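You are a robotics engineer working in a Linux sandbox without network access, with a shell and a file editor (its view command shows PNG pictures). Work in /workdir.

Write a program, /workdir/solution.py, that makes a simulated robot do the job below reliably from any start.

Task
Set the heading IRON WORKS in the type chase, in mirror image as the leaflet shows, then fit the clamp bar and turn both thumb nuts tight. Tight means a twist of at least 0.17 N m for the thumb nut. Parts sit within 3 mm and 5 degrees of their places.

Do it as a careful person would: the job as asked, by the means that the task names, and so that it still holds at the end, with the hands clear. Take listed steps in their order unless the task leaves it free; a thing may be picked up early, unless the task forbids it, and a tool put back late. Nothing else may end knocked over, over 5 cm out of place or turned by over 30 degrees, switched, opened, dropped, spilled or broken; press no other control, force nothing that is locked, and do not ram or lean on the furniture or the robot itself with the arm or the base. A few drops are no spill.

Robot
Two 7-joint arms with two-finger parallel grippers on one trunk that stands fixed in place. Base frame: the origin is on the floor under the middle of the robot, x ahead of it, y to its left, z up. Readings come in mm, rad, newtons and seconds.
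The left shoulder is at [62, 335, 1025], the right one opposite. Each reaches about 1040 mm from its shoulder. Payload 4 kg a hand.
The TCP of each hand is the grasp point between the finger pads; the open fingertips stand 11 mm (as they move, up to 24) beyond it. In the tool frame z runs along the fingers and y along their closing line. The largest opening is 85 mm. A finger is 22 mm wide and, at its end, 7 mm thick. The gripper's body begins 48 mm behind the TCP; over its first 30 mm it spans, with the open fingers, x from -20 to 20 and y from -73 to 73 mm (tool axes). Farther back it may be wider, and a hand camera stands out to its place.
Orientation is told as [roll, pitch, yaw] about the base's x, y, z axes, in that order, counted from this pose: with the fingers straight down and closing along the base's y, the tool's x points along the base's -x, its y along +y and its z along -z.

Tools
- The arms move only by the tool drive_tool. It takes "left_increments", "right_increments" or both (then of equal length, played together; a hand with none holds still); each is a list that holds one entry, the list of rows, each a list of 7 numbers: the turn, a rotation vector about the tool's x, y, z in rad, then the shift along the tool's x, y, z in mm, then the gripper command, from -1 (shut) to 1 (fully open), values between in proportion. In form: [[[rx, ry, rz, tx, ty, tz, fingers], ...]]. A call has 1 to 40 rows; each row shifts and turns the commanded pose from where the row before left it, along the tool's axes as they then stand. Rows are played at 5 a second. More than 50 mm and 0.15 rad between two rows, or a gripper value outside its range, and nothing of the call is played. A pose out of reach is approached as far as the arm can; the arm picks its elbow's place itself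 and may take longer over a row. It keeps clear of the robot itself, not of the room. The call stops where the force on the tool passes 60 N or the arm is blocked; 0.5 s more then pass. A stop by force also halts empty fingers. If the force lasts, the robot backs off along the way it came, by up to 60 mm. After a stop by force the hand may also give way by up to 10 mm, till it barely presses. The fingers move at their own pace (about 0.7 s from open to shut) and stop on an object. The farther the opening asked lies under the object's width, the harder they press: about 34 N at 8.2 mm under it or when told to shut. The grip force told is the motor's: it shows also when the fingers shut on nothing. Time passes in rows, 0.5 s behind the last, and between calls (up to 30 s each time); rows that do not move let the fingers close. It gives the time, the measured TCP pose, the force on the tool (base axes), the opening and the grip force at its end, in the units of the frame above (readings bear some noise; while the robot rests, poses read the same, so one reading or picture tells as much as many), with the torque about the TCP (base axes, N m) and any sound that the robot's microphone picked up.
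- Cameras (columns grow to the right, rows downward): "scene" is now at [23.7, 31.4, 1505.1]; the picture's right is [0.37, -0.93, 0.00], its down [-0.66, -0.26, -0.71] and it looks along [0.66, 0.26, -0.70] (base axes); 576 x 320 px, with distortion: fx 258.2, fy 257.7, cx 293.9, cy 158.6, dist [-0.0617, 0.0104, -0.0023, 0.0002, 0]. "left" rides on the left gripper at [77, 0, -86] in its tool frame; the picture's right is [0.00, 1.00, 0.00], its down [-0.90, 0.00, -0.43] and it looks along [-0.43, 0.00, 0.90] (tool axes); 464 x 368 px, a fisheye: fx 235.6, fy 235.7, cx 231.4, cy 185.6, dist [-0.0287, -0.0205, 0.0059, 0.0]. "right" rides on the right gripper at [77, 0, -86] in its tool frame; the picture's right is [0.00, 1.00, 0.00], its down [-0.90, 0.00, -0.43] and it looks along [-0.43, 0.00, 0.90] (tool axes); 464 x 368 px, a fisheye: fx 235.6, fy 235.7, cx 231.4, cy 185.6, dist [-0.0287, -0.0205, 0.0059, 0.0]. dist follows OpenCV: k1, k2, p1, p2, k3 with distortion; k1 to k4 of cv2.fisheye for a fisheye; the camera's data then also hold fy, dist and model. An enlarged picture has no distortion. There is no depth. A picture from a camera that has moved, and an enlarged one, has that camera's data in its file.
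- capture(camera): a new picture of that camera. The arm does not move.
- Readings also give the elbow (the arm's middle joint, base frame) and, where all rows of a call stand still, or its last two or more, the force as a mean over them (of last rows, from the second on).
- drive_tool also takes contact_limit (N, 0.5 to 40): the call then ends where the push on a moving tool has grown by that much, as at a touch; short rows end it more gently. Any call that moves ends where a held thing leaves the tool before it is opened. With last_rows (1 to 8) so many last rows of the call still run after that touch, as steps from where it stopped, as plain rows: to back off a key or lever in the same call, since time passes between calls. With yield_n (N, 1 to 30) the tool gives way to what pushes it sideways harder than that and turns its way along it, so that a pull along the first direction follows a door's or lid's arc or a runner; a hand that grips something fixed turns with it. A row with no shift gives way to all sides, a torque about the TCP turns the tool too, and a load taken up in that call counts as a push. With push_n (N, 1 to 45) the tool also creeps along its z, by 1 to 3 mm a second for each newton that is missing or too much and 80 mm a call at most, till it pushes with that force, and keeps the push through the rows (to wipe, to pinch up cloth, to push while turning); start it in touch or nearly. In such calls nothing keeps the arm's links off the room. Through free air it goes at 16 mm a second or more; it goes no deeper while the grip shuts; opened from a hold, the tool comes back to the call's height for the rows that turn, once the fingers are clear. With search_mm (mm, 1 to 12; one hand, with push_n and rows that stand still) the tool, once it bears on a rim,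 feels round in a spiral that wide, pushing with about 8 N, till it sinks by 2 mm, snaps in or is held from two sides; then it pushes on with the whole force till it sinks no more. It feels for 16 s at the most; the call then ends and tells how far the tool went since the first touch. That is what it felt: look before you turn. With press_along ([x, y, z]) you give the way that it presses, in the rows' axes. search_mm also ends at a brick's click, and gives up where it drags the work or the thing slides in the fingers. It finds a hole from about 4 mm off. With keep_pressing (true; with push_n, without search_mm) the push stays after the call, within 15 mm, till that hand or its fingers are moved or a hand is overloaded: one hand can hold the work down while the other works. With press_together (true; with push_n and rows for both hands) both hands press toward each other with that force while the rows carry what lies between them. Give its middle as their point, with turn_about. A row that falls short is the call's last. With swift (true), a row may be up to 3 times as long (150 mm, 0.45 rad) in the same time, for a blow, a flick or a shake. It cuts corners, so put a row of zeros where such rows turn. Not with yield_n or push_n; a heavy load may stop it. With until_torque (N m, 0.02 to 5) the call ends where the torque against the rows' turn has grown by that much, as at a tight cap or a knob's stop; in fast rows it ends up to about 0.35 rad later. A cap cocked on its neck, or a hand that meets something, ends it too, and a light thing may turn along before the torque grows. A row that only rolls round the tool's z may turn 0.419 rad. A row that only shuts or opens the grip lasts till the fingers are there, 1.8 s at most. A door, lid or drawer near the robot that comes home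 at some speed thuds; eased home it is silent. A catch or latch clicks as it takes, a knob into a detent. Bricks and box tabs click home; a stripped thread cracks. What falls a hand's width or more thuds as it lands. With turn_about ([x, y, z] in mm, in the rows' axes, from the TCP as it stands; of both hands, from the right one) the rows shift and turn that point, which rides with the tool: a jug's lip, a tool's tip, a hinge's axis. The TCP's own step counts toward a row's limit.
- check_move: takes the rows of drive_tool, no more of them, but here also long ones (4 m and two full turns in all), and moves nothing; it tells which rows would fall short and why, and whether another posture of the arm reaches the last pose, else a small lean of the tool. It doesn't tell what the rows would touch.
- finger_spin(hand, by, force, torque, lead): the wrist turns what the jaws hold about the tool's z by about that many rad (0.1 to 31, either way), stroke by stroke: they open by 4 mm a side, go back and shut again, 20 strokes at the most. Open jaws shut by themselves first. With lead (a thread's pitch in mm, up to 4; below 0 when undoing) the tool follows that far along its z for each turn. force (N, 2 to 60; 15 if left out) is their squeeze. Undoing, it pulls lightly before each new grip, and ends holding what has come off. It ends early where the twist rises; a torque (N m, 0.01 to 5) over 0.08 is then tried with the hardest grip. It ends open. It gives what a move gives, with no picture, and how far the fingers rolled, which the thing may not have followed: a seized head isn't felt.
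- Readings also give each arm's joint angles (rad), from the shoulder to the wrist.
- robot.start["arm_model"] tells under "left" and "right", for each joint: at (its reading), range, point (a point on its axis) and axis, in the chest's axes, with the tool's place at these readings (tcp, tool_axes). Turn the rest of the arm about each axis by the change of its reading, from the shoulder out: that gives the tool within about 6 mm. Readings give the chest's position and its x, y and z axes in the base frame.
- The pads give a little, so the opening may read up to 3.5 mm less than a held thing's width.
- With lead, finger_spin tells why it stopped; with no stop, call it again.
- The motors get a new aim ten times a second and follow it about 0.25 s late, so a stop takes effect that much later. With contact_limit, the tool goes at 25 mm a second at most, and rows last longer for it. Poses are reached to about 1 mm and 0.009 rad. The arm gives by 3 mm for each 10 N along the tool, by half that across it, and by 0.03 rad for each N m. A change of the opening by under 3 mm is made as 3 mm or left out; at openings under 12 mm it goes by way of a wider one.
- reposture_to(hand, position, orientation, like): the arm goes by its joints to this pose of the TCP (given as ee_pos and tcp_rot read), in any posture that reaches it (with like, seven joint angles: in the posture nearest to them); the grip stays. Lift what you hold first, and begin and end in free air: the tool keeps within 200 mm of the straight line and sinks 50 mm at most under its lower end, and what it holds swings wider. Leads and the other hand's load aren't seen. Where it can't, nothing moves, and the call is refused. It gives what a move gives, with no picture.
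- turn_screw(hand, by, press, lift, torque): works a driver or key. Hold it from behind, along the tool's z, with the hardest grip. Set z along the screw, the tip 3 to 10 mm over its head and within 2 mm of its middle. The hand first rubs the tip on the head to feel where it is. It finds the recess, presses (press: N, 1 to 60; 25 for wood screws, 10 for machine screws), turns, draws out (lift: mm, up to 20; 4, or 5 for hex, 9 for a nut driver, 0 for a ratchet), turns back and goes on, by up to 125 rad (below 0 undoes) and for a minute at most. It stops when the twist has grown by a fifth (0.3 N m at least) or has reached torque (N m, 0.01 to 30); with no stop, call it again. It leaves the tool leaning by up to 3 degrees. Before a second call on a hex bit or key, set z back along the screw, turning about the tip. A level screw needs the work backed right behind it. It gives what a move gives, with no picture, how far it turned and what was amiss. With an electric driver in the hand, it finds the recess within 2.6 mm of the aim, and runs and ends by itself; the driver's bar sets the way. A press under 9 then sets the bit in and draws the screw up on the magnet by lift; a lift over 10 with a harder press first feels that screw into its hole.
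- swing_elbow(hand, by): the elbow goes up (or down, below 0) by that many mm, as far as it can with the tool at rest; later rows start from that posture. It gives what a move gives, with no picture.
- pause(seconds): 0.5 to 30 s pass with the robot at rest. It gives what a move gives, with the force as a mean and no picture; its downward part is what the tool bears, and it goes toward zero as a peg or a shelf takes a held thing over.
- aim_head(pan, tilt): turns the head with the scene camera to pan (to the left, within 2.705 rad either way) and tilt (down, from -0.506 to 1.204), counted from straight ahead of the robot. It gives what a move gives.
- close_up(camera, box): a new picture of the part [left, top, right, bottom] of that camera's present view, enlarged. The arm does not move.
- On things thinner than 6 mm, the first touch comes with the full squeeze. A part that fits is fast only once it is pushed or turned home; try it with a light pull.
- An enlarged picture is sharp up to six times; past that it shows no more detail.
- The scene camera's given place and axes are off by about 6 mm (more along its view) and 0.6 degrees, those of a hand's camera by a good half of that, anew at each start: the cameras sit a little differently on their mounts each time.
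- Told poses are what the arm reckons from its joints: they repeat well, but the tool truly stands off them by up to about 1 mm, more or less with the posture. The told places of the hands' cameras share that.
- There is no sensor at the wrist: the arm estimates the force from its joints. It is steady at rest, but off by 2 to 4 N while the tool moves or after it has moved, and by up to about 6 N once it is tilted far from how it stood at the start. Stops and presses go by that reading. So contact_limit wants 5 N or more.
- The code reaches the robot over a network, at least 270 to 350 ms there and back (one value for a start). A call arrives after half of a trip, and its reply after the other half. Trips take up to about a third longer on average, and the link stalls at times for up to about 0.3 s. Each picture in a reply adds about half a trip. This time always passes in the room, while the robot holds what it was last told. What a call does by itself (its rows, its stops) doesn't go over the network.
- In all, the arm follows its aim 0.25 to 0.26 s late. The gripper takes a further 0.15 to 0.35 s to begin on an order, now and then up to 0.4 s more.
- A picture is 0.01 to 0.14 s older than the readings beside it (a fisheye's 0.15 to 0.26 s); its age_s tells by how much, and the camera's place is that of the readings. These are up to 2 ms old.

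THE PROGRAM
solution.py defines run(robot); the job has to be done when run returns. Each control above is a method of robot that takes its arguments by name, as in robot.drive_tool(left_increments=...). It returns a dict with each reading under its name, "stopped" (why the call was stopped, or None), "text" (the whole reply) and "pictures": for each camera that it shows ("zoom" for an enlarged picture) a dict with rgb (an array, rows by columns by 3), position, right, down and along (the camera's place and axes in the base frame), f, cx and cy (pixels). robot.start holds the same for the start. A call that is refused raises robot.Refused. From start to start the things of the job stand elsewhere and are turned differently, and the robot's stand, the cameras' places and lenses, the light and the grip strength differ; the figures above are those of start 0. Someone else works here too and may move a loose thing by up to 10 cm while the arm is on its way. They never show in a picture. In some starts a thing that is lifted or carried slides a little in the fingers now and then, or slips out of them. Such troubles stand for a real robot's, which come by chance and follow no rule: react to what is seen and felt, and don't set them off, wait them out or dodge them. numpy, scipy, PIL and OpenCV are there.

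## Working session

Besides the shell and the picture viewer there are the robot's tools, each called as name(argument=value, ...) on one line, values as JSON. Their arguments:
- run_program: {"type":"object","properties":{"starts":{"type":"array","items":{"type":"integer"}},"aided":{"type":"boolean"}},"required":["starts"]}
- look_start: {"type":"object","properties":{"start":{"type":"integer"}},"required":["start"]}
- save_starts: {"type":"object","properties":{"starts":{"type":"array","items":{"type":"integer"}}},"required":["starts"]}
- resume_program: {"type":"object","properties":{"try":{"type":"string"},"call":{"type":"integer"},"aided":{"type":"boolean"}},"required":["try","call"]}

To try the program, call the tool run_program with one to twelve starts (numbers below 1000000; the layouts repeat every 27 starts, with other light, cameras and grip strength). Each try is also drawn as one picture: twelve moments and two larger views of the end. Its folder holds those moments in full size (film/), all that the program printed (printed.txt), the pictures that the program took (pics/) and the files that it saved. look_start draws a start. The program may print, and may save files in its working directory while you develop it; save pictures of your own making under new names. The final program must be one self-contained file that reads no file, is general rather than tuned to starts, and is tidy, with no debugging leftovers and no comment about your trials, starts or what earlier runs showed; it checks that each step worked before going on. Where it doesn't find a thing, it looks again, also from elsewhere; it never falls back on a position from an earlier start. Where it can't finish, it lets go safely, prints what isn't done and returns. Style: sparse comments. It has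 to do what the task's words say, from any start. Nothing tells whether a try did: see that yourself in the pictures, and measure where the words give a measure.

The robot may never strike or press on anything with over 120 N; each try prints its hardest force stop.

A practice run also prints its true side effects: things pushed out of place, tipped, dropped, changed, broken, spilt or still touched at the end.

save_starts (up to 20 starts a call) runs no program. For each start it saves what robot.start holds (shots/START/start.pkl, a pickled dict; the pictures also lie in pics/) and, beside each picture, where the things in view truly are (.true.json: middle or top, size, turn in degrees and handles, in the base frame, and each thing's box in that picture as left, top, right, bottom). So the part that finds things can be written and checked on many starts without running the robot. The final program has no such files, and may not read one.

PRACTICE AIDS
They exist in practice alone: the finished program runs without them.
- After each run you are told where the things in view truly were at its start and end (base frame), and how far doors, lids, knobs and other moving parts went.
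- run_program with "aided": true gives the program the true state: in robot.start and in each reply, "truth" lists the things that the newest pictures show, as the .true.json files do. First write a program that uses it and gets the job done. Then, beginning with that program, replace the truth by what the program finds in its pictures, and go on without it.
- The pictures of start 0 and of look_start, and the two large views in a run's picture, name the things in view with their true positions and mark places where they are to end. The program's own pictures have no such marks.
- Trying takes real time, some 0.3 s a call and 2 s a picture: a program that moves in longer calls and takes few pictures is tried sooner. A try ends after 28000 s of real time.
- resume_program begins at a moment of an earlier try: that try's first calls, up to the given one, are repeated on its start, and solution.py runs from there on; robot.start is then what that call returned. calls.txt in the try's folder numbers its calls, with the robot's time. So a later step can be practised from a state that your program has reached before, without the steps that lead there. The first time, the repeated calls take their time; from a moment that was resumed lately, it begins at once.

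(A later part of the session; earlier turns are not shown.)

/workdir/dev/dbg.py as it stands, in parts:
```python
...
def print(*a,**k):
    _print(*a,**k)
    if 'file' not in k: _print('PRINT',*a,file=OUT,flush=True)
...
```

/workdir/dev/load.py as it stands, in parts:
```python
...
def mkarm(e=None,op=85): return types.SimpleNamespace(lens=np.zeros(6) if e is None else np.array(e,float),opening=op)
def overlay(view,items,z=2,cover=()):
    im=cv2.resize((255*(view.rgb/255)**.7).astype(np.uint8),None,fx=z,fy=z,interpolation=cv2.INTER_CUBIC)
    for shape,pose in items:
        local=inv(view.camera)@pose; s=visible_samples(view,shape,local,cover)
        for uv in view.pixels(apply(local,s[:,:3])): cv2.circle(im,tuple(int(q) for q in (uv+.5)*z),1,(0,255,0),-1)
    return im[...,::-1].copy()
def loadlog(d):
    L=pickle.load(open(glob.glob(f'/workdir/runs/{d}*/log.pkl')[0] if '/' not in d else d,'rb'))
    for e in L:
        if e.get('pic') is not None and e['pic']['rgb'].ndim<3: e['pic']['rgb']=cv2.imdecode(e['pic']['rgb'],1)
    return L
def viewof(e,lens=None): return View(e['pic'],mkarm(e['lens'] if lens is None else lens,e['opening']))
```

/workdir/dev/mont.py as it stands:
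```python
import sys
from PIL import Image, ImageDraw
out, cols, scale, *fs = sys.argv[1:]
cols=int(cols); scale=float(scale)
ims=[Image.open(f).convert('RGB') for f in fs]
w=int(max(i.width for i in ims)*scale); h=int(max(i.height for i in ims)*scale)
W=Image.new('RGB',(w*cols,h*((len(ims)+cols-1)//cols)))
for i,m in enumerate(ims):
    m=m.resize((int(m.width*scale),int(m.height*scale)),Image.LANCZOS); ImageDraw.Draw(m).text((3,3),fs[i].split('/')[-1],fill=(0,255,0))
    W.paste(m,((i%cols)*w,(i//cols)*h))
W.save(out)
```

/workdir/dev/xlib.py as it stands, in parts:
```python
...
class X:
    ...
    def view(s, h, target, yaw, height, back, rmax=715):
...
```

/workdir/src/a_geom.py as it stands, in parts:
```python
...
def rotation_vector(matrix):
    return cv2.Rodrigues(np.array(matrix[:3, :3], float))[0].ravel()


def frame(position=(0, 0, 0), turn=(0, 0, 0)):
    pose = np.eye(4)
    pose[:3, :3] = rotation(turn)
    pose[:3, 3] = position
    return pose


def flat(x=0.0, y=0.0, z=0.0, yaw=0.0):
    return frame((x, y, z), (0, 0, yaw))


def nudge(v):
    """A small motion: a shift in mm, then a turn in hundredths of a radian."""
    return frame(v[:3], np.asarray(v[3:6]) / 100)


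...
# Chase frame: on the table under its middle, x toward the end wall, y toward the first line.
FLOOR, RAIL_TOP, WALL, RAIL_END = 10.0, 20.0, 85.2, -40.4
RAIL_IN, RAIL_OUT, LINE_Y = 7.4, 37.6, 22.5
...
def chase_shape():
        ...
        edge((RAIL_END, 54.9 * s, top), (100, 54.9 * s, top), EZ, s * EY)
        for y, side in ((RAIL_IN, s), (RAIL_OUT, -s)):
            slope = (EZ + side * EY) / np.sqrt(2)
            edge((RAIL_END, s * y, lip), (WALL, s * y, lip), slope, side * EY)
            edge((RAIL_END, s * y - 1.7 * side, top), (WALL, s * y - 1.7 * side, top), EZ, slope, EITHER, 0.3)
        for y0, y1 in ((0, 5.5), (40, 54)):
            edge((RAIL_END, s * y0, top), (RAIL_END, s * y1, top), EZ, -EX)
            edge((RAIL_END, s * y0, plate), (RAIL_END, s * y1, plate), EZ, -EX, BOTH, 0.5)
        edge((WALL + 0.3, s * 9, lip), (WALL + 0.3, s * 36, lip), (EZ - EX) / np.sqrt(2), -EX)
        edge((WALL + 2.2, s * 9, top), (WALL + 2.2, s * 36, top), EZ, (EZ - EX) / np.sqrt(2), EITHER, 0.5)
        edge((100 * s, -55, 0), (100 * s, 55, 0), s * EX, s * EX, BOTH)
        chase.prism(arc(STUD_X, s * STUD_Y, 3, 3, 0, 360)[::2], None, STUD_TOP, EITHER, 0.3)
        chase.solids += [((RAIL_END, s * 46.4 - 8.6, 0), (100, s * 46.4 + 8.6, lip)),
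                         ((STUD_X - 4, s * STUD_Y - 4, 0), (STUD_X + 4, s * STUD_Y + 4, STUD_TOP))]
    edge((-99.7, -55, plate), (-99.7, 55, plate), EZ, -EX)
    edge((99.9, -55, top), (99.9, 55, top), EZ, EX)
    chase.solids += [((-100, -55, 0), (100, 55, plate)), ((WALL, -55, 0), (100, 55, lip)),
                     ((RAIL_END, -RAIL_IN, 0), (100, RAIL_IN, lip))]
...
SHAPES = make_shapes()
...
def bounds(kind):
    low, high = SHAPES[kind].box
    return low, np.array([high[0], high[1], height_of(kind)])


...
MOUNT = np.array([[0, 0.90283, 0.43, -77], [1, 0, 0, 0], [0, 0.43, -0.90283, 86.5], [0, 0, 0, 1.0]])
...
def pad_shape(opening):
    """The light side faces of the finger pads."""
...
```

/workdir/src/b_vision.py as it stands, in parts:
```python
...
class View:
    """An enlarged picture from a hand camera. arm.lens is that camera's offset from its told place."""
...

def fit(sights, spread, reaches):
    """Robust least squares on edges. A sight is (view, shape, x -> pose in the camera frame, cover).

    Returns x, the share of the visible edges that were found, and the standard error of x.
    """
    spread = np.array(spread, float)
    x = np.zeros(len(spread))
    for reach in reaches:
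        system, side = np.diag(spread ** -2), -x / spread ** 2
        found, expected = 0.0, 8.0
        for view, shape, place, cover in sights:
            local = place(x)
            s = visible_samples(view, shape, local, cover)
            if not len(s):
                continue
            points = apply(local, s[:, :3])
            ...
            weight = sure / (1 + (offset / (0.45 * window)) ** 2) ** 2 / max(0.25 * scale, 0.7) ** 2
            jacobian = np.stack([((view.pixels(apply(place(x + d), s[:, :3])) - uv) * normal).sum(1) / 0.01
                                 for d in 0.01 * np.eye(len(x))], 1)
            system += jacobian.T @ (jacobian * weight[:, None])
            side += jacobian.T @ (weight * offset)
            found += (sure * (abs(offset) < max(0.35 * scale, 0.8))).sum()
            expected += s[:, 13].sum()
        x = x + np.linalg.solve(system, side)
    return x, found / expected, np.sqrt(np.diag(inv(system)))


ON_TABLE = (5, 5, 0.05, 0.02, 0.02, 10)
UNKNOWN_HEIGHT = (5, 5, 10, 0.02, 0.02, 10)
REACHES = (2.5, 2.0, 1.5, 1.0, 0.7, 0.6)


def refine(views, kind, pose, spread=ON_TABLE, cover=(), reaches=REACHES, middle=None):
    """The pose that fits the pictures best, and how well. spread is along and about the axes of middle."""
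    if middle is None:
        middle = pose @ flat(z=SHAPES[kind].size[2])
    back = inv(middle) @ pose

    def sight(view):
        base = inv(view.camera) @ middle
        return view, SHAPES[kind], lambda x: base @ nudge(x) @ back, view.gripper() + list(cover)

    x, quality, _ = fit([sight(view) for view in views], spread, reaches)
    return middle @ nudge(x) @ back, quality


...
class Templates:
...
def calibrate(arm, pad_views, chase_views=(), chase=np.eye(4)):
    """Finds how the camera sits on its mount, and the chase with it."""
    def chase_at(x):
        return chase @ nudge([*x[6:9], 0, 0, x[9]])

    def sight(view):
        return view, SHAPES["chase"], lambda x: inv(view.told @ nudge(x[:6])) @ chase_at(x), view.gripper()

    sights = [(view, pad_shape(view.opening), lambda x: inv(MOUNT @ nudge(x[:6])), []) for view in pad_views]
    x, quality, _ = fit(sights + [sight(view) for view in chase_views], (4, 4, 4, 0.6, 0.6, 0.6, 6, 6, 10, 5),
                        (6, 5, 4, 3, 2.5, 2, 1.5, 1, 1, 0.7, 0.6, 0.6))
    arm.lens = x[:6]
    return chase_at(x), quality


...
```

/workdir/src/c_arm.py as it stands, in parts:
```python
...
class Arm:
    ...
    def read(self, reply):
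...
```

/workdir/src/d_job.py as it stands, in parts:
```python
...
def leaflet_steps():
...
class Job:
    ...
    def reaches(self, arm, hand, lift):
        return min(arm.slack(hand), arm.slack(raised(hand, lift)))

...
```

```bash
cd /workdir; for n in 3 12 16; do echo == $n; grep "SURVEY\|real" runs/012_start$n/trace.txt | cut -c1-200;  done; grep "REPORT\|PRINT\|rolled" runs/012_start12/trace.txt | cut -c1-220; grep "push_home" runs/012_start12/trace.txt | cut -c1-130 | head -4;  grep -n "REPORT\|PRINT" runs/012_start3/trace.txt | cut -c1-220 | head -16
```

```text
== 3
SURVEY level 740.13 lens [-0.97  2.2   2.45  0.02  0.53 -0.32] [('spacer', 817, 413, 0.91), ('spacer', 625, 348, 0.9), ('S', 752, 455, 0.88), ('I', 714, 401, 0.86), ('E', 690, 559, 0.84), ('O', 556, -
real 594 cpu 22
== 12
SURVEY level 740.6 lens [ 1.54  0.6   7.52  0.12 -0.31 -0.34] [('spacer', 724, 367, 0.92), ('spacer', 633, 24, 0.92), ('S', 734, 641, 0.91), ('E', 689, 560, 0.9), ('W', 619, -136, 0.89), ('N', 707, 42
real 1473 cpu 29
== 16
SURVEY level 739.95 lens [-3.18  1.6   1.01  1.02  1.96 -1.  ] [('O', 672, 395, 0.92), ('spacer', 553, -30, 0.92), ('S', 540, 476, 0.9), ('R', 765, 398, 0.89), ('R', 817, 314, 0.88), ('N', 606, 466, 0
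real 429 cpu 35
REPORT spacer in line 1 [ 1.93  0.18 -0.03] 0.7 q 0.86
REPORT I in line 1 [ 1.07 -0.1  -0.01] -0.4 q 0.79
REPORT R in line 1 [ 1.69  0.02 -0.01] -2.0 q 0.61
REPORT O in line 1 [ 1.47  0.09 -0.03] -0.3 q 0.7
REPORT N in line 1 [ 0.87 -0.15 -0.01] -0.4 q 0.82
REPORT spacer in line 1 [ 1.12  0.02 -0.01] 1.6 q 0.84
REPORT W in line 2 [ 1.17  0.09 -0.04] 0.2 q 0.84
REPORT O in line 2 [ 1.27  0.38 -0.03] -0.1 q 0.74
REPORT R in line 2 [ 0.94 -0.12 -0.01] -1.7 q 0.61
REPORT K in line 2 [ 0.97 -0.22 -0.01] 0.1 q 0.69
REPORT S in line 2 [ 0.83 -0.09 -0.01] 0.6 q 0.83
PRINT clamp bar: it did not go over the studs
REPORT clamp bar [-0.28 -0.05 -0.1 ] -0.2 q 0.75
293 fit_nut l t 614.2 [634.8, 303.0, 792.4] F [0.3, -2.1, -0.1] op 35.1 q7 2.8  fingers rolled=15.882 strokes=6
294 fit_nut l t 685.2 [634.8, 302.8, 791.1] F [1.3, -0.7, 0.2] op 35.1 q7 2.8  fingers rolled=15.708 strokes=6
295 fit_nut l t 725.0 [636.0, 303.3, 790.9] F [-0.1, -1.8, 0.7] op 35.1 q7 2.0 the twist at the wrist rose to the torque asked for fingers rolled=5.62 strokes=4
REPORT thumb nut 1 [-0.66 -0.59 -0.02] 0.1 q 0.54
PRINT thumb nut 2: it could not be picked up
372 fit_nut l t 1020.6 [613.5, 246.9, 792.2] F [-0.5, -1.5, -1.2] op 35.1 q7 2.9  fingers rolled=16.057 strokes=6
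373 fit_nut l t 1091.5 [613.7, 247.0, 790.0] F [0.4, -0.5, -0.3] op 35.1 q7 2.8  fingers rolled=15.533 strokes=6
374 fit_nut l t 1139.7 [613.9, 246.7, 789.0] F [1.0, -1.2, -0.8] op 35.1 q7 0.3 the twist at the wrist rose to the torque asked for fingers rolled=6.283 strokes=5
REPORT thumb nut 2 [ 0.88 -0.17 -0.01] -0.0 q 0.62
41 push_home<fit_block l t 88.6 [773.9, 241.7, 786.7] F [-3.4, -0.1, 0.2] op 30.0 q7 0.3 
56 push_home<fit_block l t 113.1 [753.5, 249.1, 785.6] F [-1.8, 0.4, 0.4] op 30.0 q7 0.3 stopped in row 9 (left hand): the force o
71 push_home<fit_block l t 142.1 [741.3, 254.0, 786.5] F [-6.2, 0.8, 2.1] op 30.0 q7 0.3 
90 push_home<fit_block l t 176.7 [719.4, 262.2, 785.9] F [-2.4, 0.4, -1.0] op 30.0 q7 0.3 stopped in row 8 (left hand): the force 
27:PRINT spacer in line 1: the fingers did not close on it
48:REPORT spacer in line 1 [0.08 0.15 0.02] 0.2 q 0.76
64:REPORT I in line 1 [ 0.52 -0.03 -0.  ] -0.4 q 0.86
80:REPORT R in line 1 [ 1.29 -0.18 -0.01] -1.2 q 0.59
96:REPORT O in line 1 [ 0.1  -0.59 -0.02] 0.2 q 0.66
112:REPORT N in line 1 [ 0.34  0.23 -0.01] -0.6 q 0.69
138:REPORT spacer in line 1 [-0.12  0.14  0.02] -0.2 q 0.86
164:REPORT W in line 2 [ 0.97  0.37 -0.01] 0.8 q 0.56
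180:REPORT O in line 2 [ 0.4   0.16 -0.01] -0.2 q 0.69
196:REPORT R in line 2 [ 0.8  -0.11 -0.01] -0.7 q 0.55
222:REPORT K in line 2 [ 1.59 -0.03 -0.01] 0.2 q 0.59
238:REPORT S in line 2 [-1.14  0.18  0.  ] -7.1 q 0.47
246:PRINT clamp bar: it slipped out of the fingers
247:PRINT clamp bar: there is no way to move it
248:PRINT clamp bar: there is no way to move it
249:PRINT clamp bar: there is no way to move it
```

```bash
cd /workdir; sed -n '18,28p;224,247p' runs/012_start3/trace.txt | cut -c1-200; cat > /tmp/q.py <<'EOF'
import sys; sys.path.insert(0,'dev')
from load import *
L=loadlog('012_start3')
H=[cv2.resize((255*(x['pic']['rgb']/255)**.7).astype(np.uint8)[...,::-1],(400,400)) for x in L[-4:]]
L=loadlog('012_start16'); e=L[10]
for x in L[5:9]:
    v=viewof(x,e['lens']); H.append(cv2.resize(overlay(v,[(SHAPES['chase'],e['chase']),(pad_shape(v.opening),v.hand)],2),(400,400),interpolation=cv2.INTER_AREA))
cv2.imwrite('v.png',np.vstack([np.hstack(H[:4]),np.hstack(H[4:])]))
EOF
python /tmp/q.py
```

```text
18 go<learn_camera<survey l t 44.9 [711.7, 227.7, 880.2] F [3.6, 0.0, -0.3] op 85.2 q7 1.8 
19 pic 9 learn_camera<survey
SURVEY level 740.13 lens [-0.97  2.2   2.45  0.02  0.53 -0.32] [('spacer', 817, 413, 0.91), ('spacer', 625, 348, 0.9), ('S', 752, 455, 0.88), ('I', 714, 401, 0.86), ('E', 690, 559, 0.84), ('O', 556, -
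20 go<recheck<take l t 59.5 [625.9, 349.2, 837.2] F [2.8, -0.7, 0.2] op 42.4 q7 -1.9 
21 pic 10 recheck<take
22 pick<take l t 62.1 [624.1, 350.4, 802.5] F [2.7, 1.4, -1.2] op 42.4 q7 -1.9 
23 pick<take l t 64.4 [623.8, 349.9, 776.4] F [3.2, -0.4, 0.5] op 42.4 q7 -1.9 
24 fingers<pick<take l t 65.9 [623.9, 349.9, 776.6] F [3.1, -0.3, 0.6] op 20.4 q7 -1.9 
25 fingers<pick<take l t 67.6 [623.9, 350.0, 776.6] F [3.1, -0.4, 0.5] op 42.4 q7 -1.9 
PRINT spacer in line 1: the fingers did not close on it
26 rise<recover l t 68.7 [624.5, 349.7, 811.0] F [1.4, 0.6, -0.9] op 42.4 q7 -1.9 
212 pic 56 recheck<take
213 pick<take l t 410.6 [752.1, 455.5, 800.6] F [1.8, 0.7, -0.6] op 42.0 q7 0.3 
214 pick<take l t 413.0 [752.0, 455.2, 774.8] F [1.2, -0.9, 0.9] op 42.0 q7 0.3 
215 fingers<pick<take l t 414.4 [752.1, 455.2, 775.2] F [1.2, -1.1, 1.2] op 30.0 q7 0.3 
216 carry l t 418.7 [697.6, 276.8, 812.4] F [3.0, 1.2, -0.4] op 30.0 q7 -1.4 
217 pic 57 line_up
218 pic 58 line_up
219 fit_block l t 421.1 [696.7, 279.2, 809.9] F [2.7, 0.8, -0.9] op 30.0 q7 -1.4 
220 fit_block l t 422.4 [696.4, 279.4, 798.4] F [2.5, -0.8, 0.3] op 30.0 q7 -1.4 
221 fit_block l t 424.2 [696.9, 279.5, 785.9] F [2.1, 0.3, 2.2] op 30.0 q7 -1.4 
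222 push_home<fit_block l t 426.7 [697.2, 278.2, 786.5] F [1.6, 1.4, 0.2] op 30.0 q7 -1.4 stopped in row 8 (left hand): the force on the tool changed by as much
223 fingers<release<fit_block l t 428.5 [697.2, 277.7, 786.4] F [2.4, 1.1, -0.2] op 34.0 q7 -1.4 
224 fit_block l t 430.0 [697.4, 277.7, 822.0] F [1.8, 0.2, -1.0] op 34.0 q7 -1.4 
225 pic 59 fit_block
REPORT S in line 2 [-1.14  0.18  0.  ] -7.1 q 0.47
226 go<recheck<take l t 433.5 [669.4, -2.0, 826.1] F [2.7, 0.5, -1.0] op 58.0 q7 -1.4 
227 pic 60 recheck<take
228 pick<take l t 440.2 [659.2, -12.4, 792.0] F [2.1, 0.6, 0.0] op 58.0 q7 1.5 
229 pick<take l t 442.5 [659.3, -12.4, 766.0] F [2.2, 0.8, 0.4] op 58.0 q7 1.5 
230 fingers<pick<take l t 444.1 [659.3, -12.4, 766.3] F [2.3, 1.3, 0.6] op 46.0 q7 1.5 
231 carry l t 448.1 [710.6, 195.3, 827.7] F [0.3, -4.0, 2.7] op 37.6 q7 0.4 stopped in row 14 (left hand): the held thing left the tool; the comma
232 fingers<check_hold<carry l t 450.2 [711.7, 196.4, 828.4] F [2.7, 0.4, -1.1] op 50.4 q7 0.4 
PRINT clamp bar: it slipped out of the fingers
PRINT clamp bar: there is no way to move it
```

View /workdir/v.png

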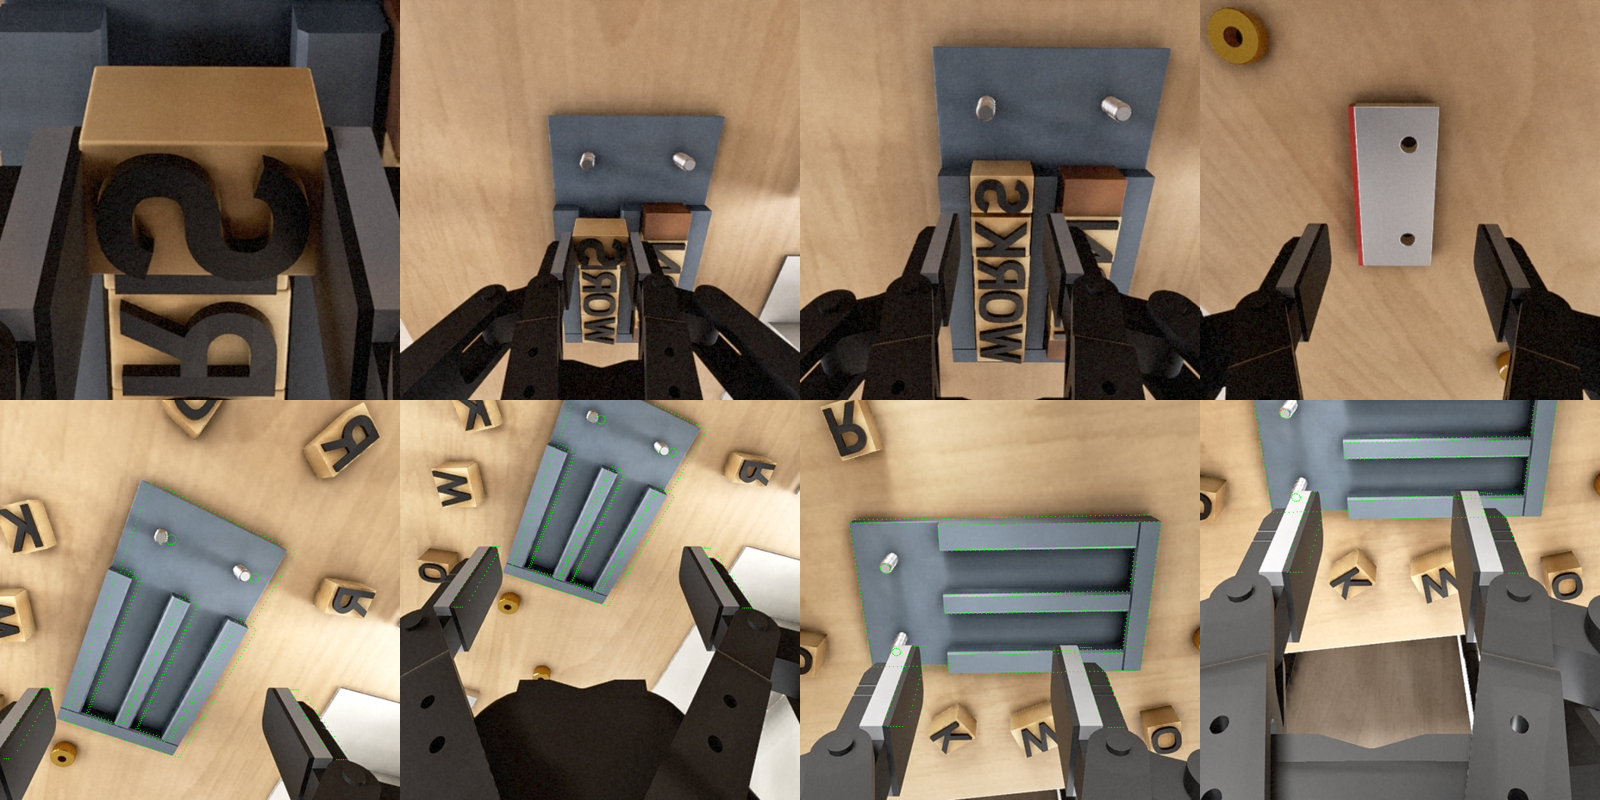

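```bash
cd /workdir; ls runs/012_start3/film; grep -B12 -A22 "did not go over" runs/012_start12/trace.txt | grep -v " pic " | cut -c1-170; python dev/mont.py v.png 2 1.5 $(ls runs/012_start3/film/* | tail -2)
```

```text
00_0s.png
01_25s.png
02_45s.png
03_84s.png
04_108s.png
05_135s.png
06_162s.png
07_204s.png
08_256s.png
09_318s.png
10_374s.png
11_457s.png
253 fingers<release<put_down l t 475.3 [667.2, 5.5, 767.2] F [-1.4, -0.6, 0.0] op 54.0 q7 0.5 
254 rise<put_down<shift l t 476.7 [667.3, 5.7, 810.1] F [-1.1, -0.1, -1.4] op 54.0 q7 0.5 
255 go<recheck<take l t 478.8 [673.1, -2.6, 827.4] F [-0.8, 0.3, 0.8] op 58.1 q7 0.4 
257 pick<take l t 481.4 [669.4, -3.6, 793.0] F [-0.8, -0.9, -0.4] op 58.1 q7 0.4 
258 pick<take l t 483.7 [668.9, -3.7, 768.0] F [-1.6, -1.4, -0.8] op 58.1 q7 0.4 
259 fingers<pick<take l t 485.6 [669.0, -3.6, 768.9] F [-1.5, -0.3, 1.5] op 45.9 q7 0.4 
260 carry l t 490.5 [635.0, 276.6, 806.6] F [-1.1, -1.9, 0.2] op 45.9 q7 -1.1 
263 fit_bar l t 492.9 [634.9, 276.4, 802.6] F [-0.6, -1.1, -0.4] op 45.9 q7 -1.1 
264 fit_bar l t 494.7 [634.5, 277.3, 798.8] F [-0.4, -1.8, 1.3] op 45.9 q7 -1.1 stopped in row 3 (left hand): the force on the tool changed by as much
PRINT clamp bar: it did not go over the studs
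265 carry<put_down<recover l t 497.4 [686.2, 414.1, 806.2] F [-1.1, -0.5, -1.5] op 45.9 q7 -0.9 
266 put_down<recover l t 498.6 [686.7, 413.7, 783.2] F [1.0, 0.4, -0.8] op 45.9 q7 -0.9 
267 put_down<recover l t 500.5 [686.8, 413.9, 768.9] F [1.1, -1.2, 1.4] op 45.9 q7 -0.9 
268 fingers<release<put_down l t 502.0 [686.9, 413.9, 768.9] F [0.9, -1.0, 2.1] op 54.4 q7 -0.9 
269 rise<put_down<recover l t 503.2 [687.1, 413.8, 808.0] F [0.3, 0.3, -0.5] op 54.4 q7 -0.9 
270 go<recheck<take l t 509.1 [686.9, 413.7, 828.3] F [0.2, -1.0, -0.6] op 58.5 q7 1.9 
272 pick<take l t 515.8 [682.7, 401.9, 794.1] F [-1.1, -1.7, 1.0] op 58.5 q7 -0.9 
273 pick<take l t 518.1 [682.7, 402.3, 767.6] F [-0.1, 0.5, 1.8] op 58.5 q7 -0.9 
274 fingers<pick<take l t 520.0 [682.8, 402.3, 768.0] F [0.1, 0.7, 2.1] op 45.9 q7 -0.9 
275 carry l t 526.3 [633.9, 277.4, 805.7] F [0.5, -0.3, -1.8] op 45.9 q7 1.6 
278 fit_bar l t 528.8 [634.3, 277.4, 801.4] F [-1.1, -0.5, -0.3] op 45.9 q7 1.6 
279 fit_bar l t 530.4 [634.1, 277.9, 792.5] F [-0.7, -0.6, -0.5] op 45.9 q7 1.6 
280 fingers<release<fit_bar l t 532.3 [634.2, 277.1, 793.0] F [-0.4, -0.1, 1.1] op 52.5 q7 1.6 
281 fit_bar l t 533.8 [634.0, 277.1, 828.3] F [0.0, 0.1, -0.6] op 52.5 q7 1.6 
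REPORT clamp bar [-0.28 -0.05 -0.1 ] -0.2 q 0.75
283 go<recheck<take l t 538.3 [641.6, 112.5, 827.8] F [-0.6, -0.3, 0.0] op 36.3 q7 -0.0 
285 pick<take l t 540.4 [642.2, 111.8, 793.2] F [-0.7, -0.3, 0.7] op 36.3 q7 -0.0 
```

View /workdir/v.png

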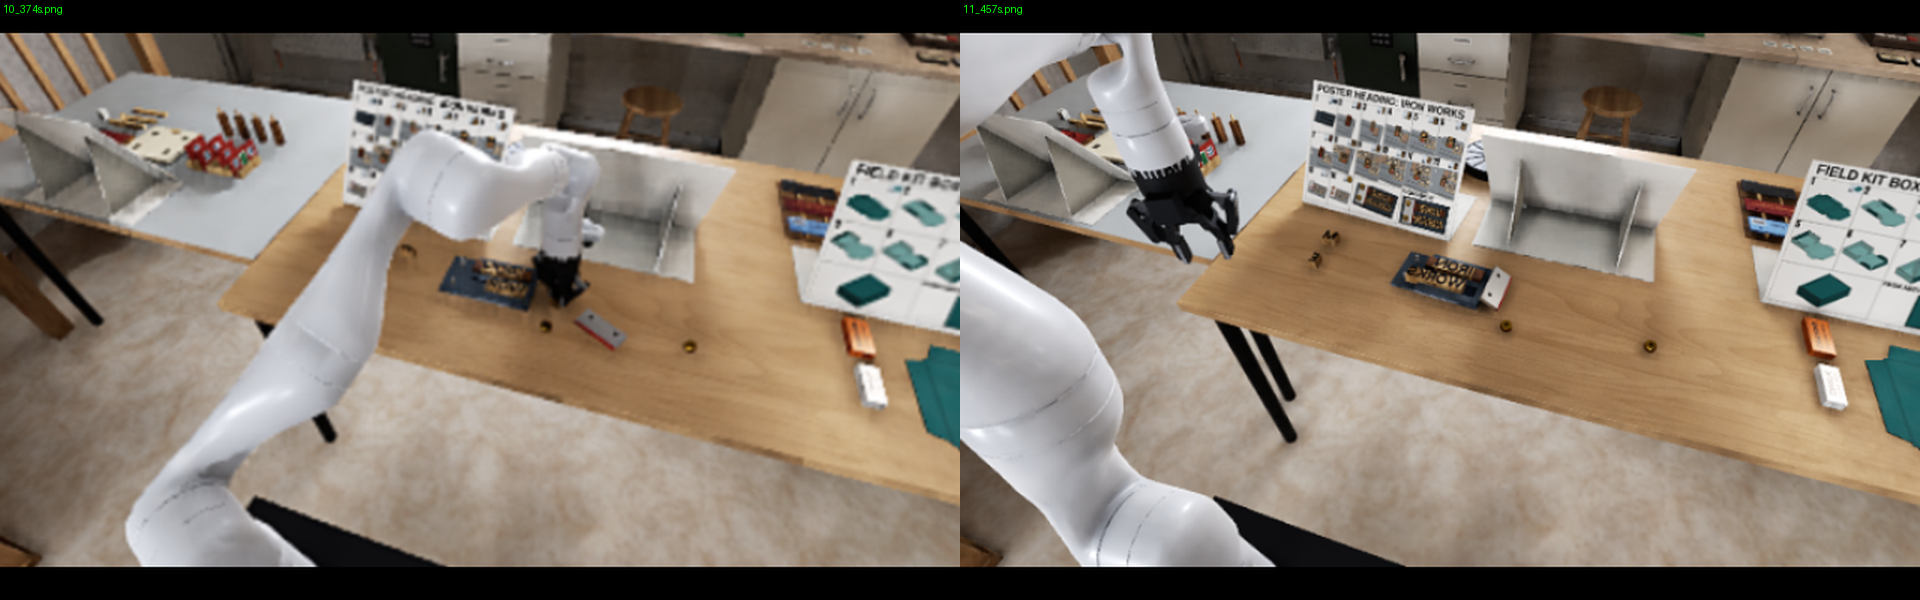

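```bash
cd /workdir; cat > /tmp/q.py <<'EOF'
import sys; sys.path.insert(0,'dev')
from load import *
L=loadlog('012_start12'); steps=leaflet_steps()
H=[]
for i,e in enumerate(L):
    if e['tag'].startswith(('fit_block','fit_bar')) or (e['tag'].startswith('line_up') and e['pic']['f']<500):
        v=viewof(e); C=e['chase']; n=e['done']+(not e['held']); cover=[(C@s.place,bounds(s.kind)) for s in steps[:n]]
        if e['held']: cover.append((v.hand@inv(e['held'][1]),bounds(e['held'][0])))
        P,q=refine([v],'chase',C,cover=cover); P2,q2=refine([v],'chase',P,(5,5,3,.02,.02,10),cover=cover)
        t=[t for t in e['truth'] if t['name']=='type chase']
        print(i,e['tag'][:9],e['done'],'d',(inv(C)@P)[:3,3],round(q,2),'zfree',(inv(C)@P2)[:3,3],round(q2,2),P[:2,3],t and t[0]['centre'][:2],'cam',(inv(C)@v.camera)[:3,3].round())
        if not e['held'] and e['done'] in (0,2,10): H.append(overlay(v,[(SHAPES['chase'],P)]+[(SHAPES[s.kind],P@s.place) for s in steps[n-1:n]],2,cover[:-1])[150:800,200:730])
cv2.imwrite('v.png',np.hstack(H))
EOF
python /tmp/q.py
```

```text
14 line_up 0 d [ 0.61  0.05 -0.03] 0.53 zfree [ 2.1   0.02 -0.58] 0.78 [691.65 249.56] [694.0, 248.0] cam [148.  20. 154.]
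15 fit_block 0 d [ 1.35  0.25 -0.06] 0.64 zfree [ 1.83  0.22 -0.44] 0.83 [692.99 249.31] [694.0, 248.0] cam [152.  21. 162.]
18 line_up 1 d [ 0.3   0.03 -0.06] 0.85 zfree [ 0.14 -0.01 -0.46] 0.87 [693.29 249.23] [694.0, 248.0] cam [125.  20. 152.]
19 fit_block 1 d [ 0.23 -0.22 -0.09] 0.78 zfree [ 0.08 -0.25 -0.49] 0.78 [693.42 248.95] [694.0, 248.0] cam [129.  21. 160.]
22 line_up 2 d [ 0.04  0.08 -0.07] 0.82 zfree [-0.04  0.   -0.45] 0.83 [693.48 249.  ] [694.0, 248.0] cam [113.  21. 153.]
23 fit_block 2 d [-0.1   0.11 -0.08] 0.75 zfree [-0.21  0.02 -0.72] 0.85 [693.42 249.14] [694.0, 248.0] cam [117.  21. 161.]
28 line_up 3 d [-0.04 -0.13 -0.08] 0.82 zfree [-0.04 -0.28 -0.54] 0.84 [693.34 249.03] [694.0, 248.0] cam [ 90.  21. 152.]
29 fit_block 3 d [-0.22 -0.04 -0.12] 0.84 zfree [-0.21 -0.14 -0.66] 0.91 [693.12 249.07] [694.0, 248.0] cam [ 93.  22. 160.]
32 line_up 4 d [ 0.12 -0.02 -0.1 ] 0.85 zfree [ 0.22 -0.14 -0.54] 0.89 [693.22 249.01] [694.0, 248.0] cam [ 65.  21. 152.]
33 fit_block 4 d [ 0.76  0.04 -0.07] 0.91 zfree [ 0.33 -0.1  -0.51] 0.93 [693.95 248.77] [694.0, 248.0] cam [ 68.  21. 160.]
36 line_up 5 d [-0.18  0.15 -0.07] 0.89 zfree [-0.51  0.02 -0.47] 0.9 [693.83 248.97] [694.0, 248.0] cam [ 38.  22. 153.]
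37 fit_block 5 d [-0.37 -0.36 -0.06] 0.92 zfree [-0.74 -0.5  -0.55] 0.94 [693.35 248.77] [694.0, 248.0] cam [ 42.  21. 160.]
42 line_up 6 d [-0.04  0.08 -0.06] 0.69 zfree [-0.25  0.12 -0.51] 0.77 [693.35 248.86] [694.0, 248.0] cam [140. -25. 151.]
43 fit_block 6 d [-0.11  0.22 -0.08] 0.71 zfree [-0.35  0.26 -0.47] 0.79 [693.33 249.11] [694.0, 248.0] cam [142. -24. 160.]
47 line_up 7 d [ 0.11 -0.12 -0.06] 0.83 zfree [ 0.06 -0.07 -0.35] 0.83 [693.38 248.96] [694.0, 248.0] cam [110. -24. 153.]
48 fit_block 7 d [-0.25 -0.4  -0.12] 0.81 zfree [-0.34 -0.34 -0.52] 0.82 [693.01 248.68] [694.0, 248.0] cam [111. -24. 160.]
52 line_up 8 d [ 0.13  0.28 -0.07] 0.83 zfree [ 0.16  0.38 -0.43] 0.85 [693.23 248.9 ] [694.0, 248.0] cam [ 84. -24. 152.]
53 fit_block 8 d [ 0.4  -0.38 -0.07] 0.85 zfree [ 0.36 -0.32 -0.35] 0.87 [693.46 248.4 ] [694.0, 248.0] cam [ 86. -24. 161.]
56 line_up 9 d [-0.7   0.25 -0.08] 0.82 zfree [-0.57  0.39 -0.56] 0.9 [692.9  248.89] [694.0, 248.0] cam [ 63. -24. 152.]
57 fit_block 9 d [ 0.47 -0.   -0.05] 0.91 zfree [ 0.27  0.06 -0.27] 0.92 [693.33 248.71] [694.0, 248.0] cam [ 65. -24. 161.]
61 line_up 10 d [ 0.66 -0.27 -0.08] 0.82 zfree [ 0.22 -0.1  -0.63] 0.87 [693.85 248.23] [694.0, 248.0] cam [ 37. -24. 152.]
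62 fit_block 10 d [-0.35 -0.03 -0.07] 0.88 zfree [-0.76  0.1  -0.57] 0.92 [693.51 248.32] [694.0, 248.0] cam [ 40. -24. 161.]
66 line_up 11 d [-0.35  0.67 -0.01] 0.74 zfree [-0.6   0.34 -1.34] 0.79 [693.43 249.07] [694.0, 248.0] cam [-64.  79. 146.]
69 line_up 11 d [ 0.21 -0.46 -0.02] 0.7 zfree [-0.15 -0.19 -1.68] 0.81 [693.46 248.56] [694.0, 248.0] cam [-69. -67. 144.]
70 fit_bar 11 d [-0.23 -0.27  0.  ] 0.59 zfree [-0.3  -0.09 -0.47] 0.59 [693.15 248.39] [694.0, 248.0] cam [-69. -67. 167.]
73 line_up 12 d [-0.11  0.76 -0.03] 0.9 zfree [-0.24  0.62 -0.4 ] 0.91 [693.32 249.14] [694.0, 248.0] cam [ -5.  51. 145.]
97 line_up 13 d [-0.12 -0.39 -0.06] 0.8 zfree [-0.33 -0.25 -0.69] 0.92 [693.24 248.67] [694.0, 248.0] cam [ -2. -16. 144.]
```

View /workdir/v.png

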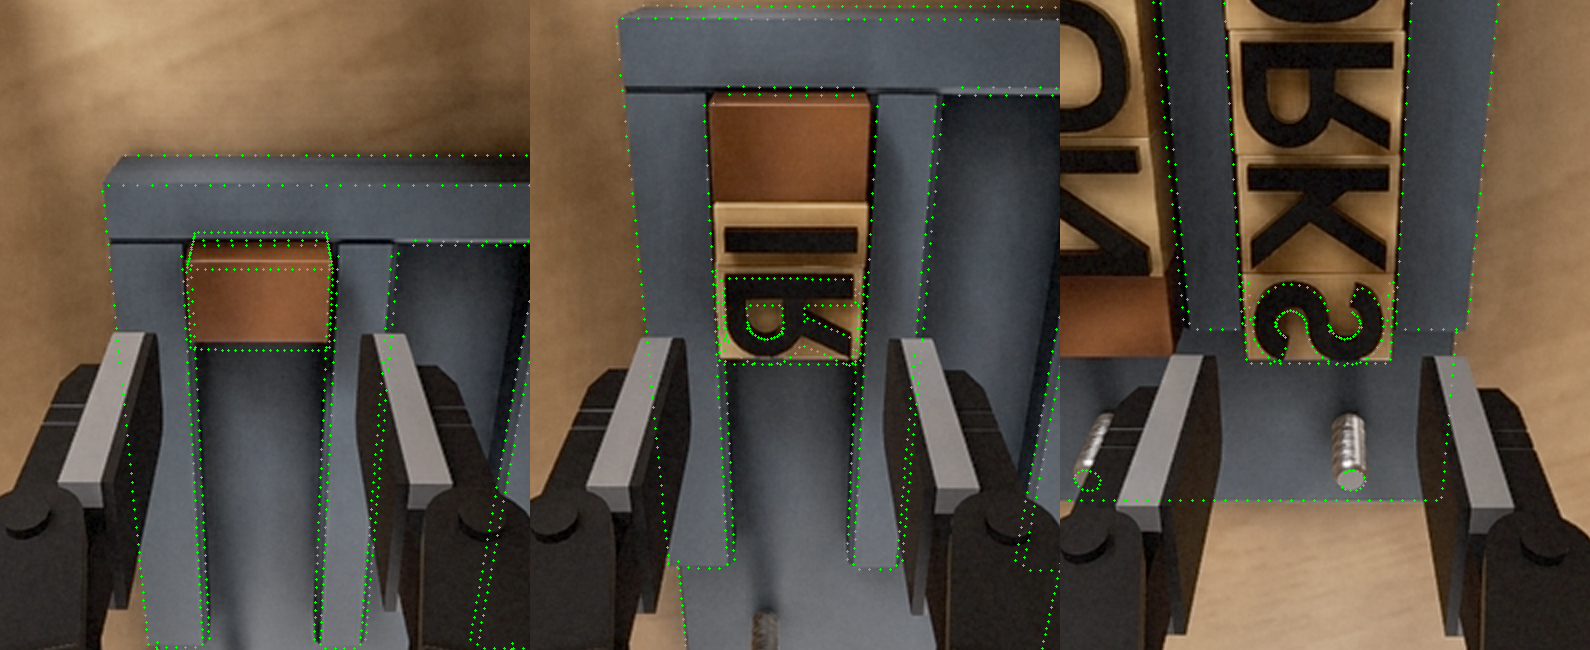

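```bash
cd /workdir; python - <<'EOF'
s=open('src/a_geom.py').read()
s=s.replace("10.0, 20.0, 85.2, -40.4","10.0, 20.0, 86.0, -40.4").replace("WALL + 0.3","WALL - 0.5").replace("WALL + 2.2","WALL + 1.4")
open('src/a_geom.py','w').write(s)
s=open('src/b_vision.py').read()
s=s.replace("def fit(sights, spread, reaches):","def fit(sights, spread, reaches, start=0.0):").replace("    x = np.zeros(len(spread))\n","    x = start + np.zeros(len(spread))\n")
s=s.replace("    Returns x, the share of the visible edges that were found, and the standard error of x.","    Returns x and the share of the visible edges that were found.").replace("    return x, found / expected, np.sqrt(np.diag(inv(system)))\n",'''    return x, found / expected


def best_fit(sights, spread, starts, coarse, fine):
    """Fits from several starts, as an edge is easily taken for its neighbour."""
    trials = sorted((fit(sights, spread, coarse, start) for start in starts), key=lambda trial: -trial[1])
    return max((fit(sights, spread, fine, x) for x, _ in trials[:3]), key=lambda trial: trial[1])
''')
s=s.replace("reaches=REACHES, middle=None):","reaches=REACHES, middle=None, starts=()):")
s=s.replace('''    x, quality, _ = fit([sight(view) for view in views], spread, reaches)
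''','''    sights = [sight(view) for view in views]
    x, quality = best_fit(sights, spread, starts, reaches[:4], reaches[3:]) if len(starts) else fit(sights, spread, reaches)
''')
old=s[s.index("    sights = [(view, pad_shape"):s.index("    arm.lens = x[:6]")]
new='''    pads = [(view, pad_shape(view.opening), lambda x: inv(MOUNT @ nudge(x[:6])), []) for view in pad_views]
    starts = itertools.product((-6, -2, 2, 6), (-6, -2, 2, 6), (-8, 0, 8))
    shift, quality = best_fit([(view, shape, lambda x: inv(MOUNT @ frame(x)), []) for view, shape, _, _ in pads],
                              (6, 6, 8), starts, (2.5, 2, 1.5, 1), (1, 0.7, 0.6))
    x = np.pad(shift, (0, 7))
    if chase_views:
        sights = [sight(view) for view in chase_views]
        spread = np.array([5, 5, 6, 0.6, 0.6, 0.6, 8, 8, 10, 5])
        starts = [x + np.pad(guess, (6, 1)) for guess in itertools.product((-4, 0, 4), repeat=3)]
        x, quality = best_fit(pads + sights, spread, starts, (3, 2.5, 2, 1.5, 1), (1.5, 1, 1, 0.7, 0.6, 0.6))
'''
s=s.replace(old,new)
open('src/b_vision.py','w').write(s)
EOF
cat > /tmp/q.py <<'EOF'
import sys; sys.path.insert(0,'dev')
from load import *
for d in ('011_start3','012_start3','012_start12','012_start16'):
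    L=loadlog(d); a=mkarm()
    def W(i): a.opening=L[i]['opening']; return View(L[i]['pic'],a)
    c=L[10]['chase']@flat(2,-3,3,.01); t=time.time()
    C,q=calibrate(a,[W(6)]); print(d,'pads',a.lens[:3],round(q,2),end=' ')
    C,q=calibrate(a,[W(6),W(8)],[W(5),W(7),W(9)],c); print(a.lens,C[:3,3],round(q,2),round(time.time()-t,1))
    if d=='011_start3': continue
    for i,e in enumerate(L):
        if e['held'] and e['tag'].startswith('line_up') and L[i+1]['held']:
            v=viewof(e,a.lens); k,g=e['held']; H0=v.hand@inv(g); mid=v.hand@flat(z=-20)
            ray=(inv(mid)@v.camera)[:3,3]; M=mid@frame(turn=(0,np.arctan2(ray[0],ray[2]),0))
            H,q=refine([v],k,H0,(3,.5,.05,.5,.05,.5),middle=M); H2,q2=refine([v],k,H0,(3,.5,.05,.5,10,.5),middle=M); H3,q3=refine([v],k,H0,(3,.5,3,.5,10,.5),middle=M)
            f=lambda H:np.r_[(inv(M)@H@inv(H0)@M)[:3,3],100*rotation_vector(inv(M)@H@inv(H0)@M)[1]].round(1)
            print('  ',k,round(e['pic']['f']),f(H),round(q,2),f(H2),round(q2,2),f(H3),round(q3,2))
EOF
python /tmp/q.py
```

```text
011_start3 pads [-0.18  2.21  2.19] 0.89 [-0.91  2.17  2.44  0.01  0.52 -0.25] [719.07 245.7  740.25] 0.9 4.7
012_start3 pads [-0.17  2.22  2.17] 0.9 [-0.97  2.2   2.45  0.02  0.53 -0.33] [719.04 245.75 740.12] 0.93 4.9
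   spacer 1208 [ 0.3  0.3 -0.  -0. ] 0.77 [ 0.4  0.3 -0.  -2.3] 0.88 [ 0.3  0.1 -2.1 -1.7] 0.9
   I 1214 [ 0.3  0.  -0.  -0. ] 0.79 [ 0.3  0.  -0.  -0. ] 0.79 [ 0.3  0.1 -0.8  0.6] 0.81
   R 1161 [ 0.5  0.  -0.   0. ] 0.77 [ 0.2  0.  -0.   6.3] 0.84 [ 0.3  0.  -2.4  3.8] 0.88
   O 1156 [-0. -0. -0.  0.] 0.88 [-0.1 -0.  -0.   1.4] 0.89 [-0.1  0.  -0.7  1. ] 0.89
   N 1127 [-0.5  0.2 -0.  -0. ] 0.56 [  0.6   0.2  -0.  -11.6] 0.69 [  0.7   0.2  -2.1 -14. ] 0.7
   spacer 1218 [ 0.2  0.1 -0.   0. ] 0.81 [ 0.2  0.1 -0.   0.2] 0.82 [ 0.2  0.1 -1.9  1.1] 0.91
   W 1018 [ 0.2  0.  -0.   0. ] 0.89 [ 0.2  0.  -0.   1.1] 0.89 [ 0.2  0.  -0.7  0.6] 0.89
   O 1129 [-0.1  0.1 -0.   0. ] 0.89 [-0.1  0.1 -0.   1.2] 0.88 [-0.1  0.1 -0.7  0.9] 0.86
   R 1156 [-0.3 -0.  -0.   0. ] 0.77 [-0.3  0.  -0.   0.1] 0.72 [-0.2  0.  -0.7 -0.6] 0.72
   K 1145 [-0.1  0.  -0.   0. ] 0.82 [-0.3  0.  -0.   2.6] 0.85 [-0.3  0.  -2.2  2.2] 0.87
   S 1138 [-0.1  0.1  0.  -0. ] 0.89 [-0.   0.1  0.  -1.7] 0.88 [-0.   0.1  0.8 -1.5] 0.88
012_start12 pads [1.42 0.52 7.77] 0.84 [ 1.53  0.6   7.53  0.12 -0.31 -0.34] [724.81 238.03 740.6 ] 0.9 5.1
   spacer 1208 [-0.2  0.  -0.  -0. ] 0.76 [-0.2  0.  -0.  -0.1] 0.76 [-0.3 -0.2 -2.2  0.6] 0.83
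   I 1146 [-0.1  0.2 -0.   0. ] 0.85 [-0.1  0.1 -0.   0.1] 0.85 [-0.3  0.  -1.9  1.8] 0.84
   R 1148 [ 0.1  0.2 -0.   0. ] 0.74 [-0.2  0.2 -0.   5.5] 0.82 [-0.   0.  -2.6  2.5] 0.89
   O 1129 [-0.1  0.1 -0.   0. ] 0.87 [-0.2  0.  -0.   1.5] 0.87 [-0.2  0.  -0.7  0.9] 0.87
   N 1127 [-0.3  0.1 -0.   0. ] 0.82 [-0.4  0.1 -0.   1.7] 0.83 [-0.4  0.1 -1.2  0.8] 0.83
   spacer 1198 [ 0.1  0.  -0.  -0. ] 0.76 [ 0.1  0.  -0.  -0.3] 0.76 [-0.1 -0.1 -2.4  0.8] 0.81
   W 1004 [-0.6  0.  -0.   0. ] 0.84 [-0.6  0.1 -0.   0.6] 0.83 [-0.6  0.  -1.  -0.2] 0.83
   O 1142 [-0.9  0.1 -0.   0. ] 0.84 [-1.   0.1 -0.   3.2] 0.8 [-0.9  0.1 -1.8  0.9] 0.86
   R 1161 [-0.4  0.1 -0.   0. ] 0.75 [-0.7  0.1 -0.   4.9] 0.83 [-0.6  0.  -2.1  2.9] 0.89
   K 1156 [-0.  0. -0.  0.] 0.78 [-0.1 -0.  -0.   1.3] 0.79 [-0.1 -0.  -1.2  1.2] 0.81
   S 1150 [-0.3  0.1 -0.  -0. ] 0.82 [-0.3  0.1 -0.  -0.9] 0.82 [-0.3  0.1 -0.4 -0.8] 0.81
   bar 578 [-1.4  0.  -0.1  0. ] 0.51 [-1.4  0.  -0.   0.2] 0.51 [-1.6  0.  -0.6 -0.4] 0.53
   bar 540 [-2.1  0.  -0.1  0. ] 0.94 [-2.1  0.  -0.   0.4] 0.94 [-1.6 -0.  -1.5  1. ] 0.72
   nut 1145 [ 0.2  0.  -0.   0. ] 0.4 [-0.1  0.1 -0.   6.4] 0.66 [ 0.1 -0.  -4.2  1.8] 0.92
   nut 1200 [ 0.2  0.1 -0.   0. ] 0.54 [ 0.1  0.  -0.   5.9] 0.65 [ 0.4 -0.  -4.6  1.2] 0.92
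012_start16 pads [4.44 1.02 1.49] 0.9 [ 4.14  0.89  1.46 -0.05  0.28 -0.  ] [690.46 238.82 740.33] 0.92 4.3
   spacer 1194 [ 1.  -0.1 -0.  -0. ] 0.61 [ 1.2 -0.  -0.  -2.7] 0.79 [ 1.1  0.3 -2.4 -2.1] 0.87
   spacer 1194 [ 0.6  0.  -0.  -0. ] 0.7 [ 0.7  0.  -0.  -2.5] 0.75 [ 0.7  0.1 -2.6 -1.7] 0.91
   spacer 1194 [ 0.9 -0.  -0.  -0. ] 0.68 [ 1.   0.  -0.  -2.4] 0.69 [ 1.   0.1 -2.9 -0.6] 0.91
   spacer 1210 [ 1. -0. -0. -0.] 0.73 [ 1.  -0.1 -0.  -2.1] 0.81 [ 1.   0.1 -1.7 -1.6] 0.9
   spacer 1225 [ 0.9  0.  -0.  -0. ] 0.73 [ 0.9 -0.  -0.  -2. ] 0.72 [ 0.9  0.1 -2.7  0.2] 0.9
   spacer 1194 [ 1.2  0.3 -0.  -0. ] 0.68 [ 1.2  0.2 -0.  -1.4] 0.67 [ 1.2  0.2 -2.7 -0.3] 0.79
   spacer 1196 [ 1.3 -0.  -0.  -0. ] 0.67 [ 1.3 -0.  -0.  -2.9] 0.71 [ 1.3  0.  -3.3 -0.6] 0.9
   spacer 1208 [ 1.1 -0.1 -0.  -0. ] 0.71 [ 0.9 -0.1 -0.  -2. ] 0.73 [ 1.   0.  -3.   1.4] 0.93
   spacer 1192 [ 1.1  0.3 -0.  -0. ] 0.62 [ 1.1  0.2 -0.  -1.6] 0.66 [ 1.1  0.3 -2.6  0.3] 0.83
```

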